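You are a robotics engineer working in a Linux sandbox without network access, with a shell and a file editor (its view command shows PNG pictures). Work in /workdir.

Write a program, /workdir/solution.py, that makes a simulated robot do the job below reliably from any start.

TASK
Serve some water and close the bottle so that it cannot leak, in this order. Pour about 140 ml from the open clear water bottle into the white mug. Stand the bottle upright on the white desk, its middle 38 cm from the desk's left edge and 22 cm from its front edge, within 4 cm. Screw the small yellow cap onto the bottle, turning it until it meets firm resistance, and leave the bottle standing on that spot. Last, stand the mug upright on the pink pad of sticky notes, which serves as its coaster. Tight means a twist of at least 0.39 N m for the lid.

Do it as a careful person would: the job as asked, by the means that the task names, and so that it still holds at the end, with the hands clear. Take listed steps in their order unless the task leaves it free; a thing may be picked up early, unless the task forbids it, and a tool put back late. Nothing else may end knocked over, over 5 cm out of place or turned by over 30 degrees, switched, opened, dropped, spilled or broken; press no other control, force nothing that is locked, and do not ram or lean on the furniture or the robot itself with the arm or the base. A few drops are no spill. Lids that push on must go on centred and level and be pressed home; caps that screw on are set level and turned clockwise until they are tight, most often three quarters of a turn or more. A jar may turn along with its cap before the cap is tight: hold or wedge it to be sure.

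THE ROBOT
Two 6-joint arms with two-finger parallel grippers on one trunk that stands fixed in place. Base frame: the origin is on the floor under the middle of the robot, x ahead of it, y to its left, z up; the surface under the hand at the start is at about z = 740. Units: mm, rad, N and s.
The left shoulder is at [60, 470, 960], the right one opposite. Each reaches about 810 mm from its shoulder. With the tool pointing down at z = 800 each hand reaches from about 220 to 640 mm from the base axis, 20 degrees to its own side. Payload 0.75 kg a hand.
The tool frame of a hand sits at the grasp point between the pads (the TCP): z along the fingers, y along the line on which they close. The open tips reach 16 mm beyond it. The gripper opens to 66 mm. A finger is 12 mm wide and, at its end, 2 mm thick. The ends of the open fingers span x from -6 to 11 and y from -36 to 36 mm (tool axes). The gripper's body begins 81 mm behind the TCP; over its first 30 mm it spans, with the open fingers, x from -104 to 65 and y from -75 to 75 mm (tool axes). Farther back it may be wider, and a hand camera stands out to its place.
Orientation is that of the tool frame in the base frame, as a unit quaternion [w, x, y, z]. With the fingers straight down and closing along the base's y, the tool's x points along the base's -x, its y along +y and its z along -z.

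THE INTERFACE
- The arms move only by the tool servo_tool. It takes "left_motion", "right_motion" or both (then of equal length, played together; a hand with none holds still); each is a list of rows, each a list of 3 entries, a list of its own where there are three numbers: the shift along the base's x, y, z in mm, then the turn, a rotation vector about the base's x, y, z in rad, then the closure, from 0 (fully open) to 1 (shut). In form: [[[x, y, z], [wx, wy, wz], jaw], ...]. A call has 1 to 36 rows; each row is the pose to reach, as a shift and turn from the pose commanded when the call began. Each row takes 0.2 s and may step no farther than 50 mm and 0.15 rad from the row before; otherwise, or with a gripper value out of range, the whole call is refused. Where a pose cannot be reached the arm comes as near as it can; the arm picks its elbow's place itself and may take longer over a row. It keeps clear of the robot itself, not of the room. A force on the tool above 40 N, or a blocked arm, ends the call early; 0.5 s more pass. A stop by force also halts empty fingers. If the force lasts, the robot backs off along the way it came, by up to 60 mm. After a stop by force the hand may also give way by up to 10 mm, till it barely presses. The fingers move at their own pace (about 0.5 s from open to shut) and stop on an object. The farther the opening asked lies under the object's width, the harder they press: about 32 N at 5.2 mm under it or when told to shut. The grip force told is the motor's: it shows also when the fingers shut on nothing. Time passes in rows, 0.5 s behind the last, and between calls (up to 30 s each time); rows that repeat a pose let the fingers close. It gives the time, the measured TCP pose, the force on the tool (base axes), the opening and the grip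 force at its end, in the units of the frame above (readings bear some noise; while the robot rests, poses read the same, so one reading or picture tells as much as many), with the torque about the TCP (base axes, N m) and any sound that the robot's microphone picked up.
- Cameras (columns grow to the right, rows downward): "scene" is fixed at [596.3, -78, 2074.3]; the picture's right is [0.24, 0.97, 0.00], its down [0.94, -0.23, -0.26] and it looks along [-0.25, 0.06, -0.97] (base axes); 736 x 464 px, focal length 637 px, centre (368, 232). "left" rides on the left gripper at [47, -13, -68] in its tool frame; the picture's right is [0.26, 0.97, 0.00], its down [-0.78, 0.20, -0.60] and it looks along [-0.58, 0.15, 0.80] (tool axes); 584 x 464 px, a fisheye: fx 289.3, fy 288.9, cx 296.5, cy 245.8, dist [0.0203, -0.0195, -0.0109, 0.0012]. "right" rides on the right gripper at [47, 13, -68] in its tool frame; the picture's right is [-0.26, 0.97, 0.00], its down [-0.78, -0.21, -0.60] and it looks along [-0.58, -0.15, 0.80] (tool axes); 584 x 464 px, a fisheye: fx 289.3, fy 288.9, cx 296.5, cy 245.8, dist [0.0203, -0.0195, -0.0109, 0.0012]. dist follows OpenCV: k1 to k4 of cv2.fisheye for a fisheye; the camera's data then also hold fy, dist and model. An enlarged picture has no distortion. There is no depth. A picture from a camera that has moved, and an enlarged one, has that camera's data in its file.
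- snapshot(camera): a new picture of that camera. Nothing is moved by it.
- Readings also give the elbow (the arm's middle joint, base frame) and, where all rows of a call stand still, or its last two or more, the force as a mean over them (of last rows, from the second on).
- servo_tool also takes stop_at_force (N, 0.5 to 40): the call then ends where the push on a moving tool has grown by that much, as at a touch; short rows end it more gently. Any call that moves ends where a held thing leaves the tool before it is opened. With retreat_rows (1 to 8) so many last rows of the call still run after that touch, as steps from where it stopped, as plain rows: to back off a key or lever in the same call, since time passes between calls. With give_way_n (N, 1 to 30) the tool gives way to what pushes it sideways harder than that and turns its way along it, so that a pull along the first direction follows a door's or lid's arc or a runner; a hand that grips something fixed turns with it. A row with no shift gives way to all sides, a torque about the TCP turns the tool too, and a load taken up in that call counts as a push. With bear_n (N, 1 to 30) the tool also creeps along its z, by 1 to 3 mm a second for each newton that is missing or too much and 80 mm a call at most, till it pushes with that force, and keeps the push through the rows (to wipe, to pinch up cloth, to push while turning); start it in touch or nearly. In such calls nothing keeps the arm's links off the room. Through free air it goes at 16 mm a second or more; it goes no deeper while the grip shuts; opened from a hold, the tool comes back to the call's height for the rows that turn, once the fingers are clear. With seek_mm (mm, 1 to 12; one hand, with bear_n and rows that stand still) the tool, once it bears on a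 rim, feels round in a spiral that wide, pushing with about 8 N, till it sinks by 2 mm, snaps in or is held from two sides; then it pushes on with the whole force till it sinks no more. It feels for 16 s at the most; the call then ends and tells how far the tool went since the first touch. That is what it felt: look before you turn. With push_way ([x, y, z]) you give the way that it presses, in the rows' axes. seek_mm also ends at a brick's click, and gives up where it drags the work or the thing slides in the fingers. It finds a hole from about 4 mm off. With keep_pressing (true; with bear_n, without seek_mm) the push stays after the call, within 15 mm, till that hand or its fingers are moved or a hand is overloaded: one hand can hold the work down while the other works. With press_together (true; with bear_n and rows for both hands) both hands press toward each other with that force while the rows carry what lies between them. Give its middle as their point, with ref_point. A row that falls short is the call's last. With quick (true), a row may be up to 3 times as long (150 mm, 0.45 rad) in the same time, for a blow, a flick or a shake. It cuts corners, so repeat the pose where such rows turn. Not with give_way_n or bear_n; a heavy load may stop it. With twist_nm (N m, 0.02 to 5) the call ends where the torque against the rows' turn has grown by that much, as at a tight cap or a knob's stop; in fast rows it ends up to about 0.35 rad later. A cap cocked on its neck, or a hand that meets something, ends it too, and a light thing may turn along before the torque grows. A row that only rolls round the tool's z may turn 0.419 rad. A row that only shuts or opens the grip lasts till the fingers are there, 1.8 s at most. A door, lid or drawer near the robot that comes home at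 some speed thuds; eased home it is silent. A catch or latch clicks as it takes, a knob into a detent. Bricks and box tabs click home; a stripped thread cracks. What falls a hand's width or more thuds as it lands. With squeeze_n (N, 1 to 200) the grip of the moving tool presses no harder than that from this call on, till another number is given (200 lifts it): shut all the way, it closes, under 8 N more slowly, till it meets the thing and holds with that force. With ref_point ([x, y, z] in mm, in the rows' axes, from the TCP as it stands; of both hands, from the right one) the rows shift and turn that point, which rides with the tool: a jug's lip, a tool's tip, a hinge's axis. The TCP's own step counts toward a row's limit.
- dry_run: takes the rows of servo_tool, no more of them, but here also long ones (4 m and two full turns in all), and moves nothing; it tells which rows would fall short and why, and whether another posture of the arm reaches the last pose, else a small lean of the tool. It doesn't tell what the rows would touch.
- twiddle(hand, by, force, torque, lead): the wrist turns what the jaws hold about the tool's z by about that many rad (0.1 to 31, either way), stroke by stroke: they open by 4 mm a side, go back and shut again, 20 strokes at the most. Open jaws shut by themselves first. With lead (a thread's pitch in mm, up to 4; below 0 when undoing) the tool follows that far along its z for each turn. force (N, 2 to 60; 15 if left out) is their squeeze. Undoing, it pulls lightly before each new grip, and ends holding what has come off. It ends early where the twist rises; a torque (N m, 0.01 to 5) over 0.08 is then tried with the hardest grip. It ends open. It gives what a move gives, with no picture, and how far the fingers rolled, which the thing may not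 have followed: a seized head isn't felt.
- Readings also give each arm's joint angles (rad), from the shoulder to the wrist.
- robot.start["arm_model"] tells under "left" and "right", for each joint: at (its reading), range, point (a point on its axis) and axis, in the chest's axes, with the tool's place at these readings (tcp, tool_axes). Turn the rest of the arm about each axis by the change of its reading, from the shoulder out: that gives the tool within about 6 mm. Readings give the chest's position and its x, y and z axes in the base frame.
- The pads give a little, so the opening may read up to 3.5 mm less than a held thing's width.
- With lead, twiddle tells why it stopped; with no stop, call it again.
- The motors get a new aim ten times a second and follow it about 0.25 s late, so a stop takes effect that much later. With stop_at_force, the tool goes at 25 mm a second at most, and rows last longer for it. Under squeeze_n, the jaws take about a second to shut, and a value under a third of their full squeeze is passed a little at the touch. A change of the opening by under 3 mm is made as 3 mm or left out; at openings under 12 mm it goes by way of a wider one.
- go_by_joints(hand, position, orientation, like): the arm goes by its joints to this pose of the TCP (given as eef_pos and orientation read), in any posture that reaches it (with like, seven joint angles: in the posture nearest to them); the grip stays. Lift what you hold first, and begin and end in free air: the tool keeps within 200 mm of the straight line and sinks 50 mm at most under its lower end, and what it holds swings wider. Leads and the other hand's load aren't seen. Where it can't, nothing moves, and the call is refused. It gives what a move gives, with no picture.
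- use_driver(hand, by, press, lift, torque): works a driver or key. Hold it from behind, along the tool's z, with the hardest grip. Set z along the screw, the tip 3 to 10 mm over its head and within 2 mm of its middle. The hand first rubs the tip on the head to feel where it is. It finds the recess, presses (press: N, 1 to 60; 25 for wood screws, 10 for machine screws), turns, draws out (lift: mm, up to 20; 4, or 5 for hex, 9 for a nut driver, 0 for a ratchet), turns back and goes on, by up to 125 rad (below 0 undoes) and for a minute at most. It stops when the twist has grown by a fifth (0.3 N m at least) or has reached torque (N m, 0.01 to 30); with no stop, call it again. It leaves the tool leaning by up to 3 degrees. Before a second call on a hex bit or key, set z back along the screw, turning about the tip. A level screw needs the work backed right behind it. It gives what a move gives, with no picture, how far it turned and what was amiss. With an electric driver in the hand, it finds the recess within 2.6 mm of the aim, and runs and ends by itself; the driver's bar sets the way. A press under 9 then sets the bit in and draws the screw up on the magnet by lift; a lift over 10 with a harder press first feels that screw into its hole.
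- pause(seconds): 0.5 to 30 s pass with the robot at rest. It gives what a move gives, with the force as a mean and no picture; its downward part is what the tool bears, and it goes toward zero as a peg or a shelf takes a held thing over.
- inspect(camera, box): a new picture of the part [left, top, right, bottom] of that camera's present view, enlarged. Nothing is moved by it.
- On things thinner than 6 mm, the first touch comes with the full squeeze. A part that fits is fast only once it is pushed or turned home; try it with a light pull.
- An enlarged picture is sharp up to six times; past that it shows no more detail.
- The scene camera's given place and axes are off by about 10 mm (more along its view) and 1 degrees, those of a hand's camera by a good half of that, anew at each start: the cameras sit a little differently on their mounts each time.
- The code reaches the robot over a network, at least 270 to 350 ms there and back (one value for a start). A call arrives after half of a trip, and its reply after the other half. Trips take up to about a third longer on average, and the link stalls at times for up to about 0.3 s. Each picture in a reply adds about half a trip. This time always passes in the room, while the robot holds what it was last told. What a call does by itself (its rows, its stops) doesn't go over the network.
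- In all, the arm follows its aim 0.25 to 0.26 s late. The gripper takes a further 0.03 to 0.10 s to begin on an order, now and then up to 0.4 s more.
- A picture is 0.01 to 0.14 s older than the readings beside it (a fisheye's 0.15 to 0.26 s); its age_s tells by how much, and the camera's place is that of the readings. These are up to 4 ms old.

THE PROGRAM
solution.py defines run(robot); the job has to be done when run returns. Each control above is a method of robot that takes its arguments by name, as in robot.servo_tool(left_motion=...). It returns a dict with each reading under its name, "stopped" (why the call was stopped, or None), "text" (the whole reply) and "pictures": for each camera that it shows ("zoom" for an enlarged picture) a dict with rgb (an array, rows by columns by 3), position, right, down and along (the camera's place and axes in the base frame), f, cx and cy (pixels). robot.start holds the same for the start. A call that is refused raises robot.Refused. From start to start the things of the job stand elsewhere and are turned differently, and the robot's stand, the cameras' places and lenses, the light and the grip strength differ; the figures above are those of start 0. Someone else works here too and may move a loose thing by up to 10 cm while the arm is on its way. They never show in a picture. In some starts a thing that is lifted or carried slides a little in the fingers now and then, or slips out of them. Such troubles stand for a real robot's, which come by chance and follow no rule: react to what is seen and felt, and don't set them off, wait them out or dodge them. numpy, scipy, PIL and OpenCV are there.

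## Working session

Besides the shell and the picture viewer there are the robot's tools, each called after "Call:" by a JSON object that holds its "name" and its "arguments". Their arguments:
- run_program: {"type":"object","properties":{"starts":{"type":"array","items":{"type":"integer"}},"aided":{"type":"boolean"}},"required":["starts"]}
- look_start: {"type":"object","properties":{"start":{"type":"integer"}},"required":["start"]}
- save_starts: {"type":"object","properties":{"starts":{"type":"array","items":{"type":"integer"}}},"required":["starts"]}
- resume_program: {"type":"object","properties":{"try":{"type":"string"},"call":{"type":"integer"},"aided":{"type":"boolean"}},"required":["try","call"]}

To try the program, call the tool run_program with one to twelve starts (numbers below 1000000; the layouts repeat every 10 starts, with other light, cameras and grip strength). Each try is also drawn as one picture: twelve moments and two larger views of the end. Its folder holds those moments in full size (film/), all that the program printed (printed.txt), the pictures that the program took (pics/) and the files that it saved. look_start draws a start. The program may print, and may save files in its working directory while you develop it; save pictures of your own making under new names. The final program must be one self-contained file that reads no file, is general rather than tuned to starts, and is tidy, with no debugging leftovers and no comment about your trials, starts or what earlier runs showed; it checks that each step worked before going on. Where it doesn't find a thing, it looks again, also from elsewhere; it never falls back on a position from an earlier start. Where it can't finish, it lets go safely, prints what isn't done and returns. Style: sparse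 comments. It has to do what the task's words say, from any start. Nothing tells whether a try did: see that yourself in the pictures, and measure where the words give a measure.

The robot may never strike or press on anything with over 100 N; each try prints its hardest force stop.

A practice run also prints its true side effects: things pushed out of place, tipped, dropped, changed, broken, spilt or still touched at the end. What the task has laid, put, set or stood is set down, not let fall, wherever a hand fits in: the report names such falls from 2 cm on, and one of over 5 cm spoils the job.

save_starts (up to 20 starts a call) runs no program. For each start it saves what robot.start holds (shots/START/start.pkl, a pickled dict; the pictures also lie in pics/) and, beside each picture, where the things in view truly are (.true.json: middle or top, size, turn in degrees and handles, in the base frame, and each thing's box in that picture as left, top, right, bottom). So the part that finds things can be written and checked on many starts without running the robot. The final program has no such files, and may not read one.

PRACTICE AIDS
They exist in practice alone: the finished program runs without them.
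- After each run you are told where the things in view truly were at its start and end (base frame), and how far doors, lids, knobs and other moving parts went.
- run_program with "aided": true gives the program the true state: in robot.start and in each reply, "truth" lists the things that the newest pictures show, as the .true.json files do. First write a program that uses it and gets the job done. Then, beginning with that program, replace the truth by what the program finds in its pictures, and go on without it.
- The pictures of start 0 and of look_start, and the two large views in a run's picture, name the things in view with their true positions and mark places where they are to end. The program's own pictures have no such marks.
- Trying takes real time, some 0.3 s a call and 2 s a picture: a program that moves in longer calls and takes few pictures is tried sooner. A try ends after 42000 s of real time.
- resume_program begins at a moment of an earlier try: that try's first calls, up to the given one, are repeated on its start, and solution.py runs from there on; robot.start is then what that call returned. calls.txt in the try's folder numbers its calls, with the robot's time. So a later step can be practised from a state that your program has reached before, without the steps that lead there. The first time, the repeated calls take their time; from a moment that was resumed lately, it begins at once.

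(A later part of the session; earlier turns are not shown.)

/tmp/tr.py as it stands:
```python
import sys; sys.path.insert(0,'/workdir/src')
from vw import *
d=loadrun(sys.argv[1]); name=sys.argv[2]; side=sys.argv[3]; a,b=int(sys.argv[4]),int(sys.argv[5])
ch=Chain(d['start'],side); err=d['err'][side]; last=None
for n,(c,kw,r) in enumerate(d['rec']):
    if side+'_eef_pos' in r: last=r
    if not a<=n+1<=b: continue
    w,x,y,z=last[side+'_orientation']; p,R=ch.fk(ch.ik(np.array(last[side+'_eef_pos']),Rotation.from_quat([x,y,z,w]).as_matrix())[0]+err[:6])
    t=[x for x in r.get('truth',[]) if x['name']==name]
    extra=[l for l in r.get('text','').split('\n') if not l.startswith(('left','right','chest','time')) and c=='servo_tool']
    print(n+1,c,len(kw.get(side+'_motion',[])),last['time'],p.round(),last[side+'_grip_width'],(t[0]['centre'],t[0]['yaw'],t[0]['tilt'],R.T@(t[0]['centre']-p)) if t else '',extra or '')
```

```bash
cd /workdir; grep -v "  ring" runs/023_start22/printed.txt | cut -c1-170 | head -150
```

```text
[0] == finding the things 0.0
[42] calibration 0.6791988756148981 5692
[42] bottle [ 578.53 -144.09  937.83] 0.5
[42] mug [373.87 -33.43 834.45] 0.66
[42] cap [ 297.8  -190.93  745.89] 0.8
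[42] handle 0.48654243 160
[42] pad [396.   154.   748.42] goal [ 417.81 -132.05  738.42]
[42] == pouring 93.5
[44] look left mug [375.05 -33.56 834.45] [ 1.19 -0.13  0.  ] 0.62 False
[46] look left mug [374.85 -32.87 834.45] [-0.2   0.69  0.  ] 0.81 False
[51] took mug 6.9 [0.17 0.95 1.29] -90.0 -0.8660254037844382
[54] lowered 30 [ 0.76 -1.02 33.48] [-0.35 -0.33  0.17] [2.0, -1.4, 2.8]
[55] lowered 21 [-1.73  0.89 21.29] [-0.09  0.04 -0.1 ] [2.8, -1.2, 3.7]
[56] lowered 12 [-0.82  0.11 12.48] [-0.16 -0.17 -0.3 ] [2.6, -1.7, 2.3]
[57] lowered 3 [-1.11  0.03  3.37] [-0.17 -0.21 -0.44] [3.0, -2.3, 2.5]
[58] lowered -6 [-0.4  -0.87  1.77] [-0.52 -0.22 -0.16] [0.5, 1.9, 9.6]
[62] look left mug [365.57  53.78 833.42] [-1.8   1.39  0.  ] 0.75 False
[65] look right bottle [ 584.31 -144.26  937.39] [ 5.78 -0.16 -0.44] 0.73 True
[67] look right bottle [ 591.92 -146.09  933.83] [13.32 -2.55 -4.  ] 0.64 True
[73] took bottle 56.7 [-0.57  0.88 -0.22] -2.8496858992299767 -0.3420201433256686
[77] look left mug [366.99  53.73 833.42] [ 1.41 -0.04  0.  ] 0.96 False
[78] gauge [366.99  53.73 833.42] 0.96 38.5 0.001 187.3
[82] gauge [366.99  53.73 833.42] 0.83 26.0 0.002 194.4
[82] tilt 49.4 0.0 [ 0.35 -0.96  0.03]
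[84] gauge [366.99  53.73 833.42] 0.84 32.5 0.002 196.1
[84] tilt 53.8 0.0 [ 0.1  -1.07  0.57]
[86] gauge [367.15  53.57 833.42] 0.84 25.0 0.002 197.8
[86] tilt 57.9 0.0 [-0.51 -0.85  0.99]
[88] gauge [366.99  53.73 833.42] 0.85 23.0 0.003 199.5
[88] tilt 61.7 0.0 [0.13 0.04 1.23]
[90] gauge [366.99  53.73 833.42] 0.85 70.5 0.002 201.2
[90] tilt 65.3 0.0 [-0.39  0.93  0.76]
[92] gauge [366.83  53.89 833.42] 0.88 59.0 0.002 202.9
[92] tilt 68.6 0.0 [ 0.43 -0.19  0.17]
[94] gauge [366.99  53.89 833.42] 0.89 16.5 0.002 204.5
[94] tilt 71.8 0.0 [ 0.21 -0.29  0.82]
[96] gauge [366.99  53.73 833.42] 0.91 62.0 0.003 206.2
[96] tilt 74.3 0.0 [0.27 0.24 0.69]
[98] gauge [366.99  53.73 833.42] 0.91 15.0 0.002 207.9
[98] tilt 76.3 0.0 [0.2  0.2  1.62]
[100] gauge [366.99  53.73 833.42] 0.91 19.5 0.002 209.6
[100] tilt 77.9 0.0 [ 0.76 -0.23  1.19]
[102] gauge [366.83  53.89 833.42] 0.91 26.0 0.002 211.3
[102] tilt 79.4 0.0 [ 1.51 -0.77  0.74]
[104] gauge [366.99  53.73 833.42] 0.92 68.0 0.002 212.9
[104] tilt 80.7 0.0 [ 1.45 -0.94  0.3 ]
[106] gauge [366.99  53.73 833.42] 0.93 38.0 0.002 214.6
[106] tilt 81.9 0.0 [ 1.54 -1.38  0.75]
[108] gauge [366.99  53.73 833.42] 0.92 32.0 0.002 216.3
[108] tilt 82.9 0.0 [ 1.01 -0.46  0.36]
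[110] gauge [366.99  53.89 833.42] 0.93 39.0 0.002 218.0
[110] tilt 83.9 0.0 [ 1.06 -0.88 -0.42]
[112] gauge [366.99  53.89 833.42] 0.94 41.5 0.003 219.7
[112] tilt 84.9 0.0 [0.52 0.05 0.26]
[114] gauge [366.99  53.89 833.42] 0.93 12.5 0.002 221.4
[114] tilt 85.9 0.0 [-0.71  0.85  0.56]
[116] gauge [366.99  53.73 833.42] 0.94 46.5 0.002 223.1
[116] tilt 86.9 0.0 [-0.89  1.41  0.29]
[118] gauge [366.99  53.73 833.42] 0.94 23.5 0.002 224.7
[118] tilt 87.9 0.0 [-0.84  0.75  0.42]
[120] gauge [366.99  53.73 833.42] 0.94 86.0 0.004 226.3
[120] tilt 88.9 0.0 [-0.99  1.06  1.22]
[122] gauge [366.99  53.73 833.42] 0.94 47.0 0.002 228.0
[122] tilt 89.9 0.0 [-1.22  1.52  0.24]
[124] gauge [366.99  53.73 833.42] 0.93 16.5 0.002 229.6
[124] tilt 90.9 0.0 [-0.99  0.47  0.73]
[126] gauge [366.99  53.89 833.42] 0.95 27.5 0.002 231.4
[126] tilt 91.9 0.0 [-1.58  1.46  0.76]
[128] gauge [366.99  53.73 833.42] 0.94 87.0 0.003 233.1
[128] tilt 92.9 0.0 [-1.11  0.54  0.11]
[130] gauge [366.99  54.05 833.42] 0.92 86.5 0.006 234.9
[130] tilt 93.9 0.0 [-1.37  1.27  2.65]
[132] gauge [366.83  53.89 833.42] 0.93 81.5 0.014 236.6
[132] tilt 94.9 25.349999999999998 [-1.05  0.09  2.32]
[134] gauge [367.15  53.57 833.42] 0.91 82.0 0.02 238.5
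[134] tilt 95.9 25.349999999999998 [-1.26  0.67  2.47]
[136] gauge [366.99  53.73 833.42] 0.92 77.5 0.029 240.1
[136] tilt 96.9 40.949999999999996 [-1.12  0.42  3.94]
[138] gauge [366.99  53.89 833.42] 0.93 76.5 0.061 241.8
[138] tilt 97.9 44.85 [-1.73  0.7   3.44]
[140] gauge [366.99  53.73 833.42] 0.92 74.5 0.06 243.5
[140] tilt 98.9 52.65 [-1.33 -0.2   2.63]
[142] gauge [366.99  53.73 833.42] 0.92 73.0 0.059 245.6
[142] tilt 99.9 58.5 [-1.35  0.44  5.42]
[144] gauge [366.99  53.73 833.42] 0.92 71.0 0.073 247.2
[144] tilt 100.9 66.3 [-0.9   0.15  5.03]
[146] gauge [367.15  53.57 833.42] 0.92 71.0 0.071 248.9
[146] tilt 101.9 66.3 [-1.14 -0.46  4.56]
[148] gauge [366.99  53.57 833.42] 0.92 69.5 0.074 250.6
[148] tilt 102.9 72.14999999999999 [-1.18 -0.31  4.48]
[150] gauge [366.99  53.57 833.42] 0.92 70.0 0.073 252.3
[150] tilt 103.9 72.14999999999999 [-1.4  -0.56  4.  ]
[152] gauge [366.99  53.73 833.42] 0.92 69.0 0.076 254.0
[152] tilt 104.9 74.1 [-1.   -0.35  3.93]
[154] gauge [366.99  53.73 833.42] 0.92 69.0 0.073 255.7
[154] tilt 105.8 74.1 [-1.2  -0.15  3.42]
[156] gauge [367.15  53.57 833.42] 0.91 70.0 0.072 257.4
[156] tilt 106.7 74.1 [-0.66 -0.77  5.46]
[158] gauge [367.15  53.73 833.42] 0.91 69.5 0.073 259.1
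[158] tilt 107.7 74.1 [-0.33 -0.13  5.98]
[160] gauge [367.23  53.73 833.42] 0.89 69.0 0.072 260.8
[160] tilt 108.6 74.1 [-0.45  0.39  6.33]
[163] gauge [367.39  53.89 833.42] 0.89 71.0 0.075 265.4
The mug holds about 66 ml.
[164] == standing the bottle 270.1
[167] lowered 43 [ 2.66  0.33 50.35] [-0.24 -1.05  0.33] [-7.6, -11.0, 9.6]
[168] lowered 34 [ 5.48  1.93 49.25] [-0.22 -1.97  0.58] [-4.8, -12.8, 16.7]
[172] look right bottle [ 435.07 -133.23  938.32] [16.26 -3.36  0.  ] 0.64 False
[178] find bottle [ 433.81 -133.27  937.82] 0.6173871847299428
[178] == closing the bottle 305.7
[180] look right cap [ 297.54 -190.26  745.89] [-0.26  0.67  0.  ] 0.9 False
[182] look right cap [ 296.96 -190.88  745.89] [-0.58 -0.62  0.  ] 0.85 False
[186] took cap 30.5 [-1.07 -0.99 -1.15] 69.56515404763007 -1.0
[190] look left bottle [ 433.63 -129.19  939.06] [-0.18  4.08  1.24] 0.71 True
[192] look left bottle [ 434.31 -131.27  939.82] [-0.46  1.72  2.  ] 0.6 True
[200] took bottle 55.7 [-0.33 -2.12  0.43] -78.21614864099722 -0.25881904510252074
[204] align [ 0.96  0.6  -3.12] 0.84 [-1.6  -1.36  0.  ] 0.44
[208] seated [0. 0. 0.] [0.96 0.98 4.13]
[214] seated [2.5 0.  0. ] [4.25 0.9  4.24]
[220] seated [1.25 2.17 0.  ] [4.48 4.73 4.28]
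[223] seated [-1.25  2.17  0.  ] [-0.83  2.19  4.34]
[225] seated [-2.5  0.   0. ] [-1.63  0.17  4.33]
[231] seated [-1.25 -2.17 -0.  ] [-1.55 -2.64  3.92]
[233] seated [ 1.25 -2.17  0.  ] [ 1.95 -2.02  4.25]
Trouble while closing the bottle: the cap didn't go on the neck
[234] == closing the bottle 414.8
[236] lowered 41 [ 1.46 -0.75 40.58] [ 0.05  0.11 -0.29] [2.5, 3.1, 5.0]
[237] lowered 32 [ 0.87 -1.01 31.01] [-0.15  0.19 -0.4 ] [4.1, 3.2, 5.4]
[238] lowered 23 [ 0.77 -1.37 22.12] [-0.13  0.21 -0.38] [2.7, 2.8, 4.9]
[239] lowered 14 [ 0.47 -1.63 13.94] [-0.11  0.23 -0.21] [1.9, 3.5, 5.8]
[240] lowered 5 [ 0.05 -1.78  3.86] [-0.09  0.26 -0.18] [1.9, 1.7, 5.5]
[241] lowered -4 [ 0.27 -1.34 -2.44] [0.01 0.14 0.05] [1.5, 2.1, 12.4]
[242] lowered -13 [ 2.5   1.02 -3.47] [ 0.59 -0.36 -0.05] [-11.7, -13.8, 25.9]
[252] look right cap [ 299.76 -188.68  745.89] [0.17 0.93 0.  ] 0.89 False
[254] look right cap [ 299.67 -188.81  745.89] [-0.1  -0.13  0.  ] 0.84 False
[259] took cap 30.7 [ 0.8   0.97 -1.28] 69.48656558968885 -1.0
[263] look left bottle [ 436.18 -131.9   937.82] [2.8  2.36 0.  ] 0.71 True
[265] look left bottle [ 435.94 -130.73  938.66] [-0.67  2.54  0.84] 0.62 True
[272] took bottle 55.9 [2.44 0.68 0.25] -78.28664303457265 -0.25881904510252074
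[276] align [-2.36  0.44 -2.52] 0.87 [1.32 0.36 0.  ] 0.46
[282] seated [0. 0. 0.] [ 1.81  1.03 -0.44]
[284] turn 60 0.03 None [-0.22 -0.13  0.69] [-0.24, 0.2, -0.12] 55.9
[285] turn 120 0.02 None [-1.23  0.    0.78] [0.21, -0.07, 0.11] 55.9
[286] turn 180 0.07 None [-0.09  0.87  0.76] [-0.14, 0.08, 0.0] 55.9
[287] turn 240 0.07 None [-0.62  0.88  0.76] [0.12, -0.1, 0.11] 55.9
[288] turn 254 -0.27 stopped in row 5 (right hand): the torque grew by the amount asked; the commanded pose is now the measured one [-0.48  0.94  0.57] [-0.09, -0.06, -0.
[289] turn 258 0.51 None [-0.64  0.73  0.93] [0.19, 0.02, -0.28] 55.9
[290] turn 262 0.58 None [-0.69  0.5   1.31] [0.25, -0.03, -0.32] 55.9
[290] == letting go of the bottle 548.2
[306] find bottle [ 440.95 -131.59  938.66] 0.6746722440250584
```

View /workdir/runs/023_start22/film.png

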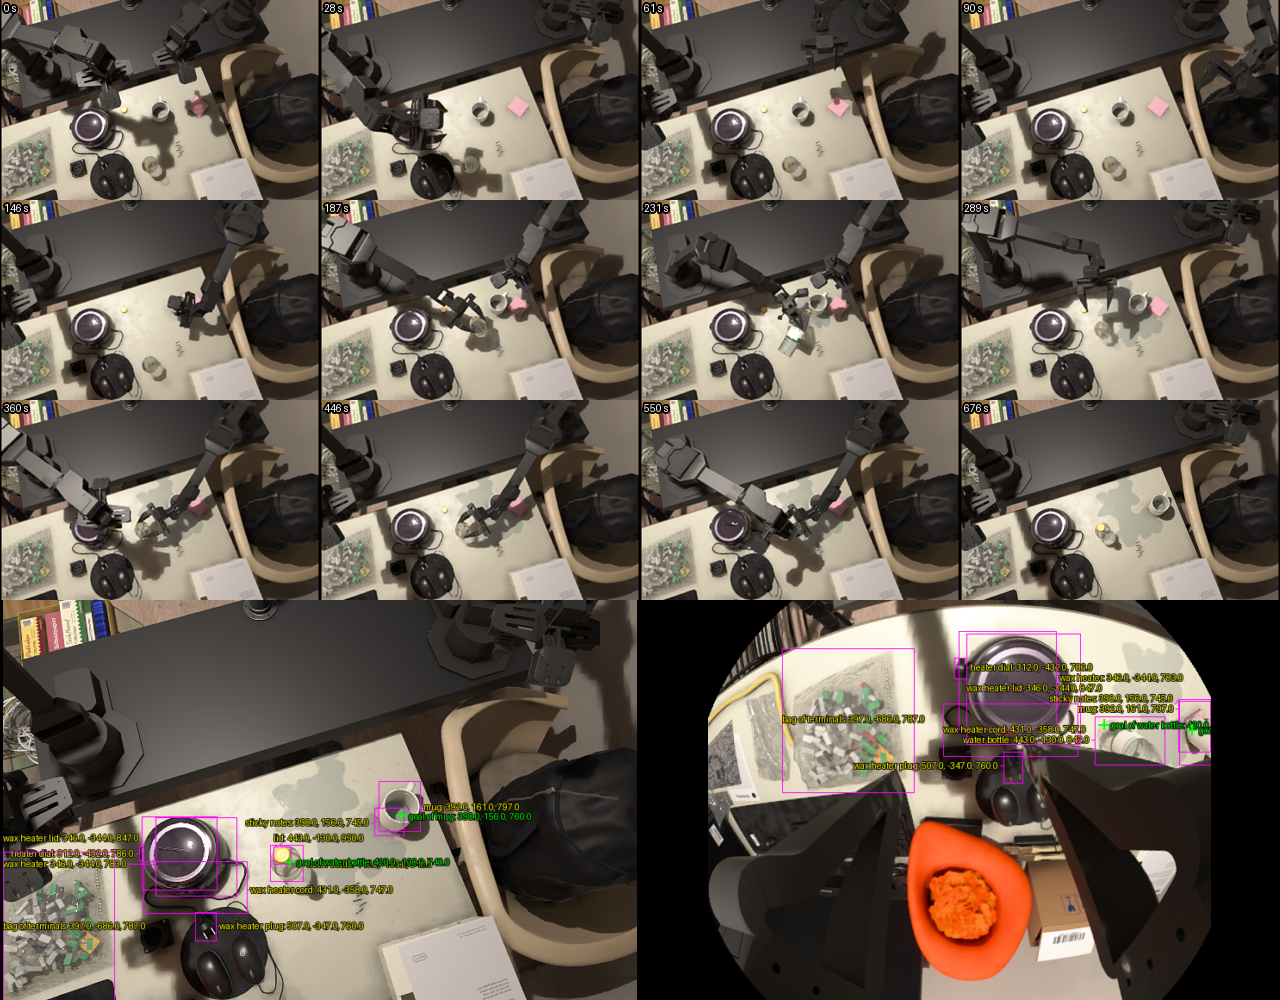

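```bash
cd /workdir && python3 /tmp/tr.py 023_start22 'water bottle' right 72 172 | cut -c1-150 | awk 'NR<14 || NR%8==0 || NR>88'; grep "  ring" runs/023_start22/printed.txt | head -40 | cut -c1-100 | awk 'NR%3==1'; echo; python3 /tmp/tr.py 023_start28 'water bottle' right 50 148 | cut -c1-150 | awk 'NR<16 || NR%8==0 || NR>88'; grep "  ring" runs/023_start28/printed.txt | head -40 | cut -c1-100| awk 'NR%3==1'
```

```text
72 servo_tool 10 174.6 [ 578. -143.  820.] 65.9 ([581.0, -142.0, 846.0], 95.0, 0, array([-25.81,   0.85,  -5.99])) 
73 servo_tool 6 176.8 [ 578. -142.  819.] 56.7 ([581.0, -140.0, 846.0], 95.0, 0, array([-26.17,   2.57,  -6.37])) 
74 servo_tool 4 179.0 [ 577. -144.  843.] 56.7 ([577.0, -141.0, 849.0], 97.0, 5, array([-5.96,  2.82, -2.23])) 
75 servo_tool 20 184.1 [451. -67. 944.] 56.4 ([452.0, -65.0, 922.0], 139.0, 5, array([20.02,  1.16,  9.57])) 
76 servo_tool 0 187.3 [451. -67. 944.] 56.4 ([452.0, -65.0, 922.0], 139.0, 5, array([19.99,  0.96,  9.67])) 
77 inspect 0 187.3 [451. -67. 944.] 56.4 ([452.0, -65.0, 922.0], 139.0, 5, array([19.99,  0.96,  9.67])) 
78 inspect 0 187.3 [451. -67. 944.] 56.4 ([452.0, -65.0, 922.0], 139.0, 5, array([19.99,  0.96,  9.67])) 
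79 servo_tool 11 191.8 [441. -49. 870.] 56.6 ([452.0, -60.0, 855.0], 144.0, 45, array([19.87, -0.41,  9.78])) 
80 servo_tool 2 193.0 [440. -46. 871.] 56.6 ([452.0, -58.0, 855.0], 144.0, 45, array([20.48, -0.66, 10.09])) 
81 servo_tool 1 194.4 [441. -49. 866.] 56.6 ([453.0, -62.0, 851.0], 145.0, 49, array([20.47, -0.1 , 10.18])) 
82 inspect 0 194.4 [441. -49. 866.] 56.6 ([453.0, -62.0, 851.0], 145.0, 49, array([20.47, -0.1 , 10.18])) 
83 servo_tool 1 196.1 [441. -50. 864.] 56.6 ([454.0, -63.0, 851.0], 147.0, 53, array([20.22, -0.22, 10.58])) 
84 inspect 0 196.1 [441. -50. 864.] 56.6 ([454.0, -63.0, 851.0], 147.0, 53, array([20.22, -0.22, 10.58])) 
87 servo_tool 1 199.5 [446. -48. 864.] 56.6 ([459.0, -63.0, 854.0], 151.0, 61, array([20.53, -0.82,  9.62])) 
95 servo_tool 1 206.2 [450. -54. 864.] 56.6 ([465.0, -70.0, 858.0], 166.0, 74, array([20.14, -0.14, 10.09])) 
103 servo_tool 1 212.9 [453. -57. 866.] 56.6 ([468.0, -74.0, 862.0], -178.0, 80, array([21.03, -0.04, 10.28])) 
111 servo_tool 1 219.7 [452. -56. 868.] 56.6 ([467.0, -73.0, 866.0], -164.0, 84, array([20.47, -0.06,  9.94])) 
119 servo_tool 1 226.3 [450. -55. 872.] 56.6 ([466.0, -72.0, 872.0], -145.0, 89, array([20.81, -0.03, 10.5 ])) 
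127 servo_tool 1 233.1 [450. -55. 879.] 56.6 ([465.0, -71.0, 881.0], -128.0, 93, array([20.01, -0.55, 10.42])) 
135 servo_tool 1 240.1 [449. -53. 892.] 56.4 ([464.0, -70.0, 895.0], -112.0, 97, array([20.28, -0.1 , 10.28])) 
143 servo_tool 1 247.2 [448. -52. 902.] 55.9 ([463.0, -69.0, 907.0], -101.0, 101, array([21.07, -0.58, 10.36])) 
151 servo_tool 1 254.0 [446. -50. 909.] 55.9 ([461.0, -67.0, 916.0], -93.0, 105, array([21.06, -0.47, 10.35])) 
159 servo_tool 1 260.8 [445. -47. 920.] 55.9 ([459.0, -63.0, 928.0], -87.0, 108, array([20.69, -0.87, 10.14])) 
160 inspect 0 260.8 [445. -47. 920.] 55.9 ([459.0, -63.0, 928.0], -87.0, 108, array([20.69, -0.87, 10.14])) 
161 servo_tool 4 263.1 [450. -54. 886.] 55.9 ([465.0, -71.0, 889.0], -122.0, 94, array([20.51, -0.94, 10.06])) 
162 pause 0 265.4 [450. -54. 883.] 55.9 ([465.0, -72.0, 885.0], -123.0, 94, array([21.01, -0.15,  9.72])) 
163 inspect 0 265.4 [450. -54. 883.] 55.9 ([465.0, -72.0, 885.0], -123.0, 94, array([21.01, -0.15,  9.72])) 
164 servo_tool 16 270.1 [458. -64. 949.] 55.9 ([460.0, -62.0, 923.0], 139.0, 6, array([23.34,  0.93, 11.19])) 
165 servo_tool 0 273.3 [458. -65. 949.] 55.9 ([459.0, -63.0, 922.0], 139.0, 6, array([24.36,  0.98, 10.63])) 
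166 servo_tool 25 279.3 [ 421. -134.  874.] 55.9 ([423.0, -132.0, 849.0], 88.0, 6, array([23.52,  2.45,  9.97])) 
167 servo_tool 4 281.0 [ 425. -133.  873.] 55.9 ([426.0, -131.0, 848.0], 89.0, 5, array([23.65,  2.11,  8.93])) 
168 servo_tool 3 282.4 [ 428. -131.  872.] 55.9 ([429.0, -130.0, 848.0], 89.0, 4, array([22.64,  1.46,  8.54])) 
169 servo_tool 2 283.7 [ 427. -131.  872.] 55.9 ([429.0, -129.0, 848.0], 89.0, 4, array([22.68,  2.53,  8.79])) 
170 servo_tool 3 285.7 [ 427. -131.  872.] 65.8 ([435.0, -129.0, 847.0], 89.0, 1, array([21.86,  3.95, 14.62])) 
171 servo_tool 14 289.4 [ 384. -121. 1029.] 65.8 ([435.0, -131.0, 847.0], 89.0, 0, array([156.87,   0.75, 104.85])) 
172 inspect 0 289.4 [ 384. -121. 1029.] 65.8 ([435.0, -131.0, 847.0], 89.0, 0, array([156.87,   0.75, 104.85])) 
[82]   ring [ -6.6   -0.   -26.36] 0.18 0.4 [  -0.     -0.   -118.62]
[88]   ring [ -1.32  -0.   -30.8 ] 0.4 0.11 [   4.44   -0.   -116.02]
[94]   ring [ -2.28  -0.   -30.8 ] 0.18 0.26 [   4.39    0.   -115.4 ]
[100]   ring [ -1.52   0.   -30.8 ] 0.14 0.39 [   4.39    0.   -115.4 ]
[106]   ring [ 9.56 -0.    6.04] 0.11 0.47 [   4.39    0.   -115.4 ]
[112]   ring [10.16  0.   -1.6 ] 0.1 0.54 [   4.39    0.   -115.4 ]
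[118]   ring [10.4  0.  -7.4] 0.1 0.61 [   4.39    0.   -115.4 ]
[124]   ring [  2.16   0.   -25.92] 0.03 0.66 [   4.39    0.   -115.4 ]
[130]   ring [ -0.64  -0.   -13.6 ] 0.06 0.69 [   4.39    0.   -115.4 ]
[136]   ring [ -0.76  -0.   -15.64] 0.1 0.72 [   4.39    0.   -115.4 ]
[142]   ring [  1.    -0.   -15.76] 0.11 0.75 [   4.39    0.   -115.4 ]
[148]   ring [  5.16   0.   -19.16] 0.11 0.78 [   4.39    0.   -115.4 ]
[154]   ring [  1.    -0.   -21.84] 0.12 0.82 [   4.39    0.   -115.4 ]
[160]   ring [  0.4   0.  -23.4] 0.13 0.84 [   4.39    0.   -115.4 ]

50 servo_tool 6 132.7 [606. -18. 823.] 57.6 ([611.0, -23.0, 847.0], 84.0, 0, array([-23.22,  -6.52,  -6.55])) 
51 servo_tool 4 134.3 [606. -19. 843.] 57.6 ([611.0, -23.0, 867.0], 84.0, 0, array([-23.29,  -5.61,  -6.  ])) 
52 servo_tool 20 139.4 [438.  11. 945.] 56.9 ([442.0, 8.0, 915.0], 94.0, 4, array([27.71, -4.61, 12.11])) 
53 servo_tool 0 142.2 [438.  10. 945.] 56.9 ([442.0, 8.0, 915.0], 94.0, 4, array([27.69, -4.53, 12.17])) 
54 inspect 0 142.2 [438.  10. 945.] 56.9 ([442.0, 8.0, 915.0], 94.0, 4, array([27.69, -4.53, 12.17])) 
55 inspect 0 142.2 [438.  10. 945.] 56.9 ([442.0, 8.0, 915.0], 94.0, 4, array([27.69, -4.53, 12.17])) 
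56 servo_tool 11 146.5 [423.  29. 874.] 56.9 ([440.0, 11.0, 851.0], 86.0, 43, array([30.54, -1.75, 13.61])) 
57 servo_tool 2 147.8 [424.  29. 871.] 56.9 ([440.0, 10.0, 849.0], 86.0, 44, array([30.48, -2.06, 12.35])) 
58 servo_tool 1 148.8 [424.  29. 870.] 56.9 ([441.0, 9.0, 849.0], 84.0, 48, array([31.13, -1.72, 13.1 ])) 
59 inspect 0 148.8 [424.  29. 870.] 56.9 ([441.0, 9.0, 850.0], 84.0, 48, array([30.51, -2.48, 12.87])) 
60 servo_tool 1 150.6 [423.  30. 869.] 56.9 ([442.0, 9.0, 850.0], 82.0, 52, array([31.28, -1.21, 13.38])) 
61 inspect 0 150.6 [423.  30. 869.] 56.9 ([442.0, 9.0, 850.0], 81.0, 52, array([31.28, -1.21, 13.38])) 
62 servo_tool 1 152.2 [425.  31. 868.] 56.9 ([444.0, 9.0, 851.0], 79.0, 56, array([30.99, -0.83, 13.32])) 
63 inspect 0 152.2 [425.  31. 868.] 56.9 ([444.0, 9.0, 851.0], 79.0, 56, array([30.99, -0.83, 13.32])) 
64 servo_tool 1 153.9 [427.  29. 869.] 56.9 ([447.0, 6.0, 854.0], 76.0, 60, array([31.2 , -1.3 , 13.17])) 
65 inspect 0 153.9 [427.  29. 869.] 56.9 ([447.0, 6.0, 854.0], 76.0, 60, array([31.2 , -1.3 , 13.17])) 
73 inspect 0 160.8 [433.  23. 869.] 57.1 ([454.0, -2.0, 860.0], 64.0, 73, array([31.07,  0.07, 12.79])) 
81 inspect 0 167.7 [435.  21. 871.] 57.1 ([456.0, -4.0, 864.0], 56.0, 79, array([30.48,  1.63, 13.18])) 
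89 inspect 0 174.5 [435.  20. 873.] 57.1 ([457.0, -5.0, 869.0], 50.0, 83, array([30.27,  1.29, 13.41])) 
97 inspect 0 181.3 [432.  23. 876.] 57.1 ([454.0, -2.0, 874.0], 45.0, 87, array([30.59,  1.51, 12.82])) 
105 inspect 0 188.4 [432.  21. 882.] 56.9 ([453.0, -3.0, 884.0], 38.0, 92, array([29.23,  0.24, 12.92])) 
113 inspect 0 195.5 [431.  23. 892.] 56.6 ([452.0, -2.0, 894.0], 32.0, 96, array([30.2 ,  2.62, 12.92])) 
121 inspect 0 202.5 [430.  27. 906.] 56.2 ([451.0, 2.0, 909.0], 27.0, 99, array([29.87,  3.54, 12.89])) 
129 inspect 0 209.2 [429.  29. 918.] 56.2 ([449.0, 5.0, 924.0], 21.0, 104, array([29.45,  2.66, 12.08])) 
137 inspect 0 216.1 [427.  32. 925.] 56.2 ([447.0, 8.0, 932.0], 16.0, 108, array([29.15,  3.71, 12.55])) 
138 servo_tool 4 218.5 [433.  23. 892.] 56.2 ([454.0, -2.0, 892.0], 36.0, 93, array([29.71,  2.56, 12.9 ])) 
139 pause 0 220.8 [433.  22. 891.] 56.2 ([454.0, -2.0, 891.0], 36.0, 93, array([29.56,  3.01, 12.95])) 
140 inspect 0 220.8 [433.  22. 891.] 56.2 ([454.0, -2.0, 891.0], 36.0, 93, array([29.56,  3.01, 12.95])) 
141 servo_tool 16 225.7 [440.  14. 951.] 55.9 ([444.0, 12.0, 920.0], 94.0, 4, array([28.22, -3.77, 12.15])) 
142 servo_tool 0 228.4 [440.  13. 950.] 55.9 ([444.0, 11.0, 920.0], 94.0, 4, array([27.88, -4.19, 11.64])) 
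143 servo_tool 14 232.1 [459. -42. 878.] 55.9 ([464.0, -46.0, 848.0], 66.0, 4, array([26.63, -5.25, 13.64])) 
144 servo_tool 4 233.8 [460. -38. 878.] 56.2 ([464.0, -42.0, 848.0], 67.0, 4, array([26.96, -4.52, 12.92])) 
145 servo_tool 3 235.2 [463. -38. 877.] 55.9 ([468.0, -43.0, 847.0], 66.0, 3, array([27.25, -5.47, 12.66])) 
146 servo_tool 2 236.5 [464. -39. 877.] 56.2 ([468.0, -43.0, 847.0], 66.0, 3, array([27.3 , -5.27, 12.51])) 
147 servo_tool 3 238.2 [464. -39. 877.] 66.0 ([472.0, -41.0, 847.0], 67.0, 0, array([25.98, -3.99, 16.59])) 
148 servo_tool 14 241.8 [ 420.  -47. 1030.] 66.0 ([471.0, -40.0, 846.0], 68.0, 0, array([158.96,  -3.51, 105.45])) 
[59]   ring [ -4.4   0.  -30.8] 0.24 0.41 [  -0.     -0.   -118.31]
[65]   ring [ -1.4  -0.  -30.8] 0.38 0.11 [   2.16    0.   -116.26]
[71]   ring [ -2.6  -0.  -29.8] 0.1 0.21 [   3.46    0.   -115.78]
[77]   ring [ 8.76  0.   17.4 ] 0.1 0.36 [   3.46    0.   -115.78]
[83]   ring [ 8.52 -0.    2.68] 0.1 0.44 [   3.46    0.   -115.78]
[89]   ring [10.84 -0.   -7.6 ] 0.1 0.51 [   3.46    0.   -115.78]
[95]   ring [ 11.56   0.   -12.16] 0.09 0.58 [   3.46    0.   -115.78]
[101]   ring [ 10.24  -0.   -20.12] 0.03 0.63 [   3.46    0.   -115.78]
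[107]   ring [  0.    -0.   -19.84] 0.04 0.68 [   3.46    0.   -115.78]
[113]   ring [ -2.84   0.   -22.16] 0.1 0.71 [   3.46    0.   -115.78]
[119]   ring [ -3.   0. -24.] 0.11 0.75 [   3.46    0.   -115.78]
[125]   ring [  2.4    0.   -23.64] 0.11 0.76 [   3.46    0.   -115.78]
[131]   ring [  5.16  -0.   -26.16] 0.11 0.79 [   3.46    0.   -115.78]
[137]   ring [  2.6    0.   -27.56] 0.11 0.83 [   3.46    0.   -115.78]
```

```bash
cd /workdir && grep -v "  ring" runs/023_start28/printed.txt | cut -c1-170 | head -24; for s in 23 24 27 29; do echo == $s; python3 /tmp/tr.py 023_start$s 'water bottle' right 44 150 | cut -c1-150 | awk '$0~/ 5[0-9]\.[0-9] \(/' | awk 'NR<6|| NR%12==0'; done
```

```text
[0] == finding the things 0.0
[42] calibration 0.7579540264880499 6569
[42] bottle [607.91 -19.78 941.26] 0.52
[42] mug [346.31 129.99 837.5 ] 0.61
[42] cap [348.74 -88.19 747.68] 0.79
[42] handle 0.5835674 355
[42] pad [448.   262.   751.18] goal [468.78 -27.33 741.18]
[42] == pouring 93.0
[44] look right bottle [624.29 -13.24 938.1 ] [16.38  6.55 -3.16] 0.7 True
[46] look right bottle [611.4  -17.57 941.86] [3.63 1.84 0.6 ] 0.57 True
[50] took bottle 57.6 [-1.07  0.77  0.09] 24.41007221408702 -0.3420201433256686
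[54] look left mug [346.6  129.97 837.5 ] [ 0.29 -0.02  0.  ] 0.89 False
[55] gauge [347.   130.33 837.5 ] 0.88 22.0 0.002 142.2
[59] gauge [346.84 130.57 837.5 ] 0.79 38.0 0.002 148.8
[59] tilt 49.4 0.0 [ 0.53 -1.07 -0.17]
[61] gauge [346.84 130.73 837.5 ] 0.79 32.5 0.002 150.6
[61] tilt 53.8 0.0 [0.14 0.14 1.31]
[63] gauge [347.   130.73 837.5 ] 0.8 27.5 0.002 152.2
[63] tilt 57.9 0.0 [ 0.24 -0.93  0.75]
[65] gauge [346.84 130.73 837.5 ] 0.81 37.0 0.002 153.9
[65] tilt 61.7 0.0 [ 0.81 -0.39  2.42]
[67] gauge [346.84 130.33 837.5 ] 0.85 24.5 0.002 155.6
[67] tilt 65.3 0.0 [ 0.79 -1.25  1.71]
[69] gauge [346.6  130.73 837.5 ] 0.85 39.5 0.002 157.4
== 23
51 servo_tool 6 133.8 [ 596. -140.  823.] 55.9 ([596.0, -136.0, 846.0], -10.0, 0, array([-21.75,   4.54,  -7.6 ])) 
52 servo_tool 4 135.5 [ 595. -141.  846.] 55.9 ([595.0, -137.0, 870.0], -10.0, 0, array([-22.28,   4.48,  -8.06])) 
53 servo_tool 20 140.6 [447. -84. 947.] 55.9 ([447.0, -80.0, 971.0], 28.0, 0, array([-23.33,   3.05,  -6.11])) 
54 servo_tool 0 145.1 [447. -84. 947.] 55.9 ([447.0, -80.0, 971.0], 28.0, 0, array([-23.36,   2.97,  -6.02])) 
55 inspect 0 145.1 [447. -84. 947.] 55.9 ([447.0, -80.0, 971.0], 28.0, 0, array([-23.36,   2.97,  -6.02])) 
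62 inspect 0 153.8 [434. -70. 865.] 55.9 ([420.0, -50.0, 878.0], 32.0, 54, array([-26.04,   3.48,  -8.14])) 
74 inspect 0 164.2 [442. -78. 866.] 55.9 ([427.0, -55.0, 872.0], 35.0, 74, array([-26.7 ,   1.69,  -7.38])) 
86 inspect 0 174.9 [440. -75. 871.] 55.9 ([424.0, -52.0, 874.0], 38.0, 84, array([-26.96,   0.36,  -8.05])) 
98 inspect 0 185.8 [441. -75. 875.] 55.9 ([424.0, -51.0, 876.0], 39.0, 89, array([-28.17,  -0.32,  -7.91])) 
110 inspect 0 196.0 [439. -75. 889.] 55.6 ([423.0, -51.0, 887.0], 40.0, 95, array([-27.92,  -0.76,  -7.21])) 
122 servo_tool 3 220.3 [ 420. -136.  858.] 55.1 ([420.0, -132.0, 882.0], 4.0, 0, array([-22.91,   3.82,  -7.23])) 
137 servo_tool 4 248.3 [ 299. -192.  760.] 51.0 ([422.0, -130.0, 846.0], 4.0, 0, array([-101.65,  -92.38,  -86.75])) 
== 24
50 servo_tool 6 135.6 [608. -21. 821.] 56.1 ([606.0, -18.0, 847.0], 177.0, 0, array([-24.37,   3.74,  -9.12])) 
51 servo_tool 4 137.3 [607. -24. 841.] 55.9 ([605.0, -20.0, 867.0], 176.0, 1, array([-24.11,   3.58,  -9.15])) 
52 servo_tool 20 142.5 [481. -14. 942.] 55.9 ([478.0, -11.0, 968.0], -175.0, 1, array([-23.87,   3.99,  -9.67])) 
53 servo_tool 0 145.6 [481. -14. 942.] 55.9 ([478.0, -11.0, 968.0], -175.0, 1, array([-23.87,   3.99,  -9.67])) 
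54 inspect 0 145.6 [481. -14. 942.] 55.9 ([478.0, -11.0, 968.0], -175.0, 1, array([-23.87,   3.99,  -9.67])) 
61 inspect 0 154.8 [473.   4. 867.] 56.1 ([459.0, 24.0, 881.0], -164.0, 54, array([-25.53,   3.23, -10.11])) 
73 inspect 0 165.6 [480.  -7. 866.] 56.1 ([464.0, 15.0, 872.0], -155.0, 75, array([-25.91,   1.51, -10.81])) 
85 inspect 0 176.3 [479.  -5. 872.] 56.1 ([463.0, 17.0, 873.0], -150.0, 83, array([-25.25,   1.84, -10.41])) 
97 inspect 0 187.0 [478.  -5. 876.] 55.9 ([462.0, 17.0, 875.0], -147.0, 89, array([-25.3 ,   0.87, -10.51])) 
109 inspect 0 197.7 [478.  -3. 889.] 55.9 ([462.0, 20.0, 886.0], -145.0, 94, array([-26.08,   0.83, -10.49])) 
121 servo_tool 3 222.2 [409. -47. 839.] 55.7 ([407.0, -45.0, 865.0], 163.0, 1, array([-23.59,   2.07,  -9.99])) 
== 27
52 servo_tool 6 133.4 [561. -15. 824.] 55.4 ([561.0, -18.0, 847.0], 87.0, 0, array([-21.71,  -2.87,  -6.3 ])) 
53 servo_tool 4 135.0 [561. -15. 848.] 55.2 ([561.0, -17.0, 870.0], 86.0, 0, array([-21.42,  -2.25,  -5.63])) 
54 servo_tool 20 140.1 [431.   9. 946.] 55.2 ([431.0, 8.0, 969.0], 115.0, 0, array([-22.  ,  -0.92,  -6.24])) 
55 servo_tool 0 142.9 [431.   9. 947.] 55.2 ([431.0, 8.0, 969.0], 115.0, 0, array([-21.53,  -0.98,  -6.03])) 
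56 inspect 0 142.9 [431.   9. 947.] 55.2 ([431.0, 8.0, 969.0], 115.0, 0, array([-21.53,  -0.98,  -6.03])) 
63 inspect 0 151.2 [418.  23. 867.] 55.4 ([406.0, 37.0, 879.0], 106.0, 54, array([-21.07,   0.69,  -5.49])) 
75 inspect 0 161.2 [426.  13. 865.] 55.4 ([411.0, 30.0, 870.0], 85.0, 74, array([-21.99,   1.07,  -5.81])) 
87 inspect 0 171.3 [425.  13. 870.] 55.4 ([409.0, 31.0, 871.0], 64.0, 83, array([-22.8,   1.8,  -6.3])) 
99 inspect 0 181.0 [425.  13. 876.] 55.4 ([410.0, 30.0, 875.0], 43.0, 89, array([-21.95,   1.1 ,  -5.8 ])) 
111 inspect 0 190.9 [422.  16. 890.] 55.2 ([407.0, 33.0, 887.0], 25.0, 94, array([-22.12,   1.14,  -5.98])) 
123 servo_tool 3 216.0 [419. -77. 857.] 54.5 ([419.0, -79.0, 879.0], 49.0, 0, array([-21.85,  -1.92,  -4.89])) 
138 servo_tool 2 243.9 [ 301. -140.  790.] 52.2 ([421.0, -76.0, 846.0], 50.0, 0, array([-93.81, -98.45, -56.18])) 
== 29
73 servo_tool 6 177.4 [627. -84. 823.] 56.1 ([624.0, -83.0, 847.0], -151.0, 0, array([-22.15,   2.07, -10.37])) 
74 servo_tool 4 179.2 [627. -86. 844.] 56.1 ([624.0, -85.0, 868.0], -152.0, 0, array([-21.87,   1.9 , -10.42])) 
75 servo_tool 20 184.3 [534. -82. 944.] 56.1 ([531.0, -80.0, 967.0], -144.0, 1, array([-21.24,   3.04, -10.33])) 
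76 servo_tool 0 188.6 [534. -82. 944.] 56.1 ([531.0, -80.0, 967.0], -144.0, 1, array([-21.27,   3.  , -10.24])) 
77 inspect 0 188.6 [534. -82. 944.] 56.1 ([531.0, -80.0, 967.0], -144.0, 1, array([-21.27,   3.  , -10.24])) 
84 inspect 0 197.0 [525. -61. 867.] 56.3 ([515.0, -42.0, 880.0], -150.0, 55, array([-22.97,   2.36, -10.76])) 
96 inspect 0 207.4 [530. -73. 866.] 56.3 ([519.0, -51.0, 872.0], -155.0, 75, array([-23.19,   0.86, -10.3 ])) 
108 inspect 0 217.9 [529. -72. 871.] 56.3 ([517.0, -49.0, 873.0], -157.0, 84, array([-23.42,   1.48, -11.31])) 
120 inspect 0 228.3 [528. -71. 875.] 56.3 ([517.0, -48.0, 874.0], -158.0, 90, array([-23.65,   1.01, -10.7 ])) 
132 inspect 0 239.1 [528. -71. 885.] 56.1 ([517.0, -48.0, 882.0], -160.0, 95, array([-23.1 ,   0.94, -10.57])) 
144 servo_tool 3 266.1 [458. -95. 824.] 56.1 ([456.0, -94.0, 847.0], -166.0, 1, array([-21.15,   1.2 ,  -9.98])) 
```

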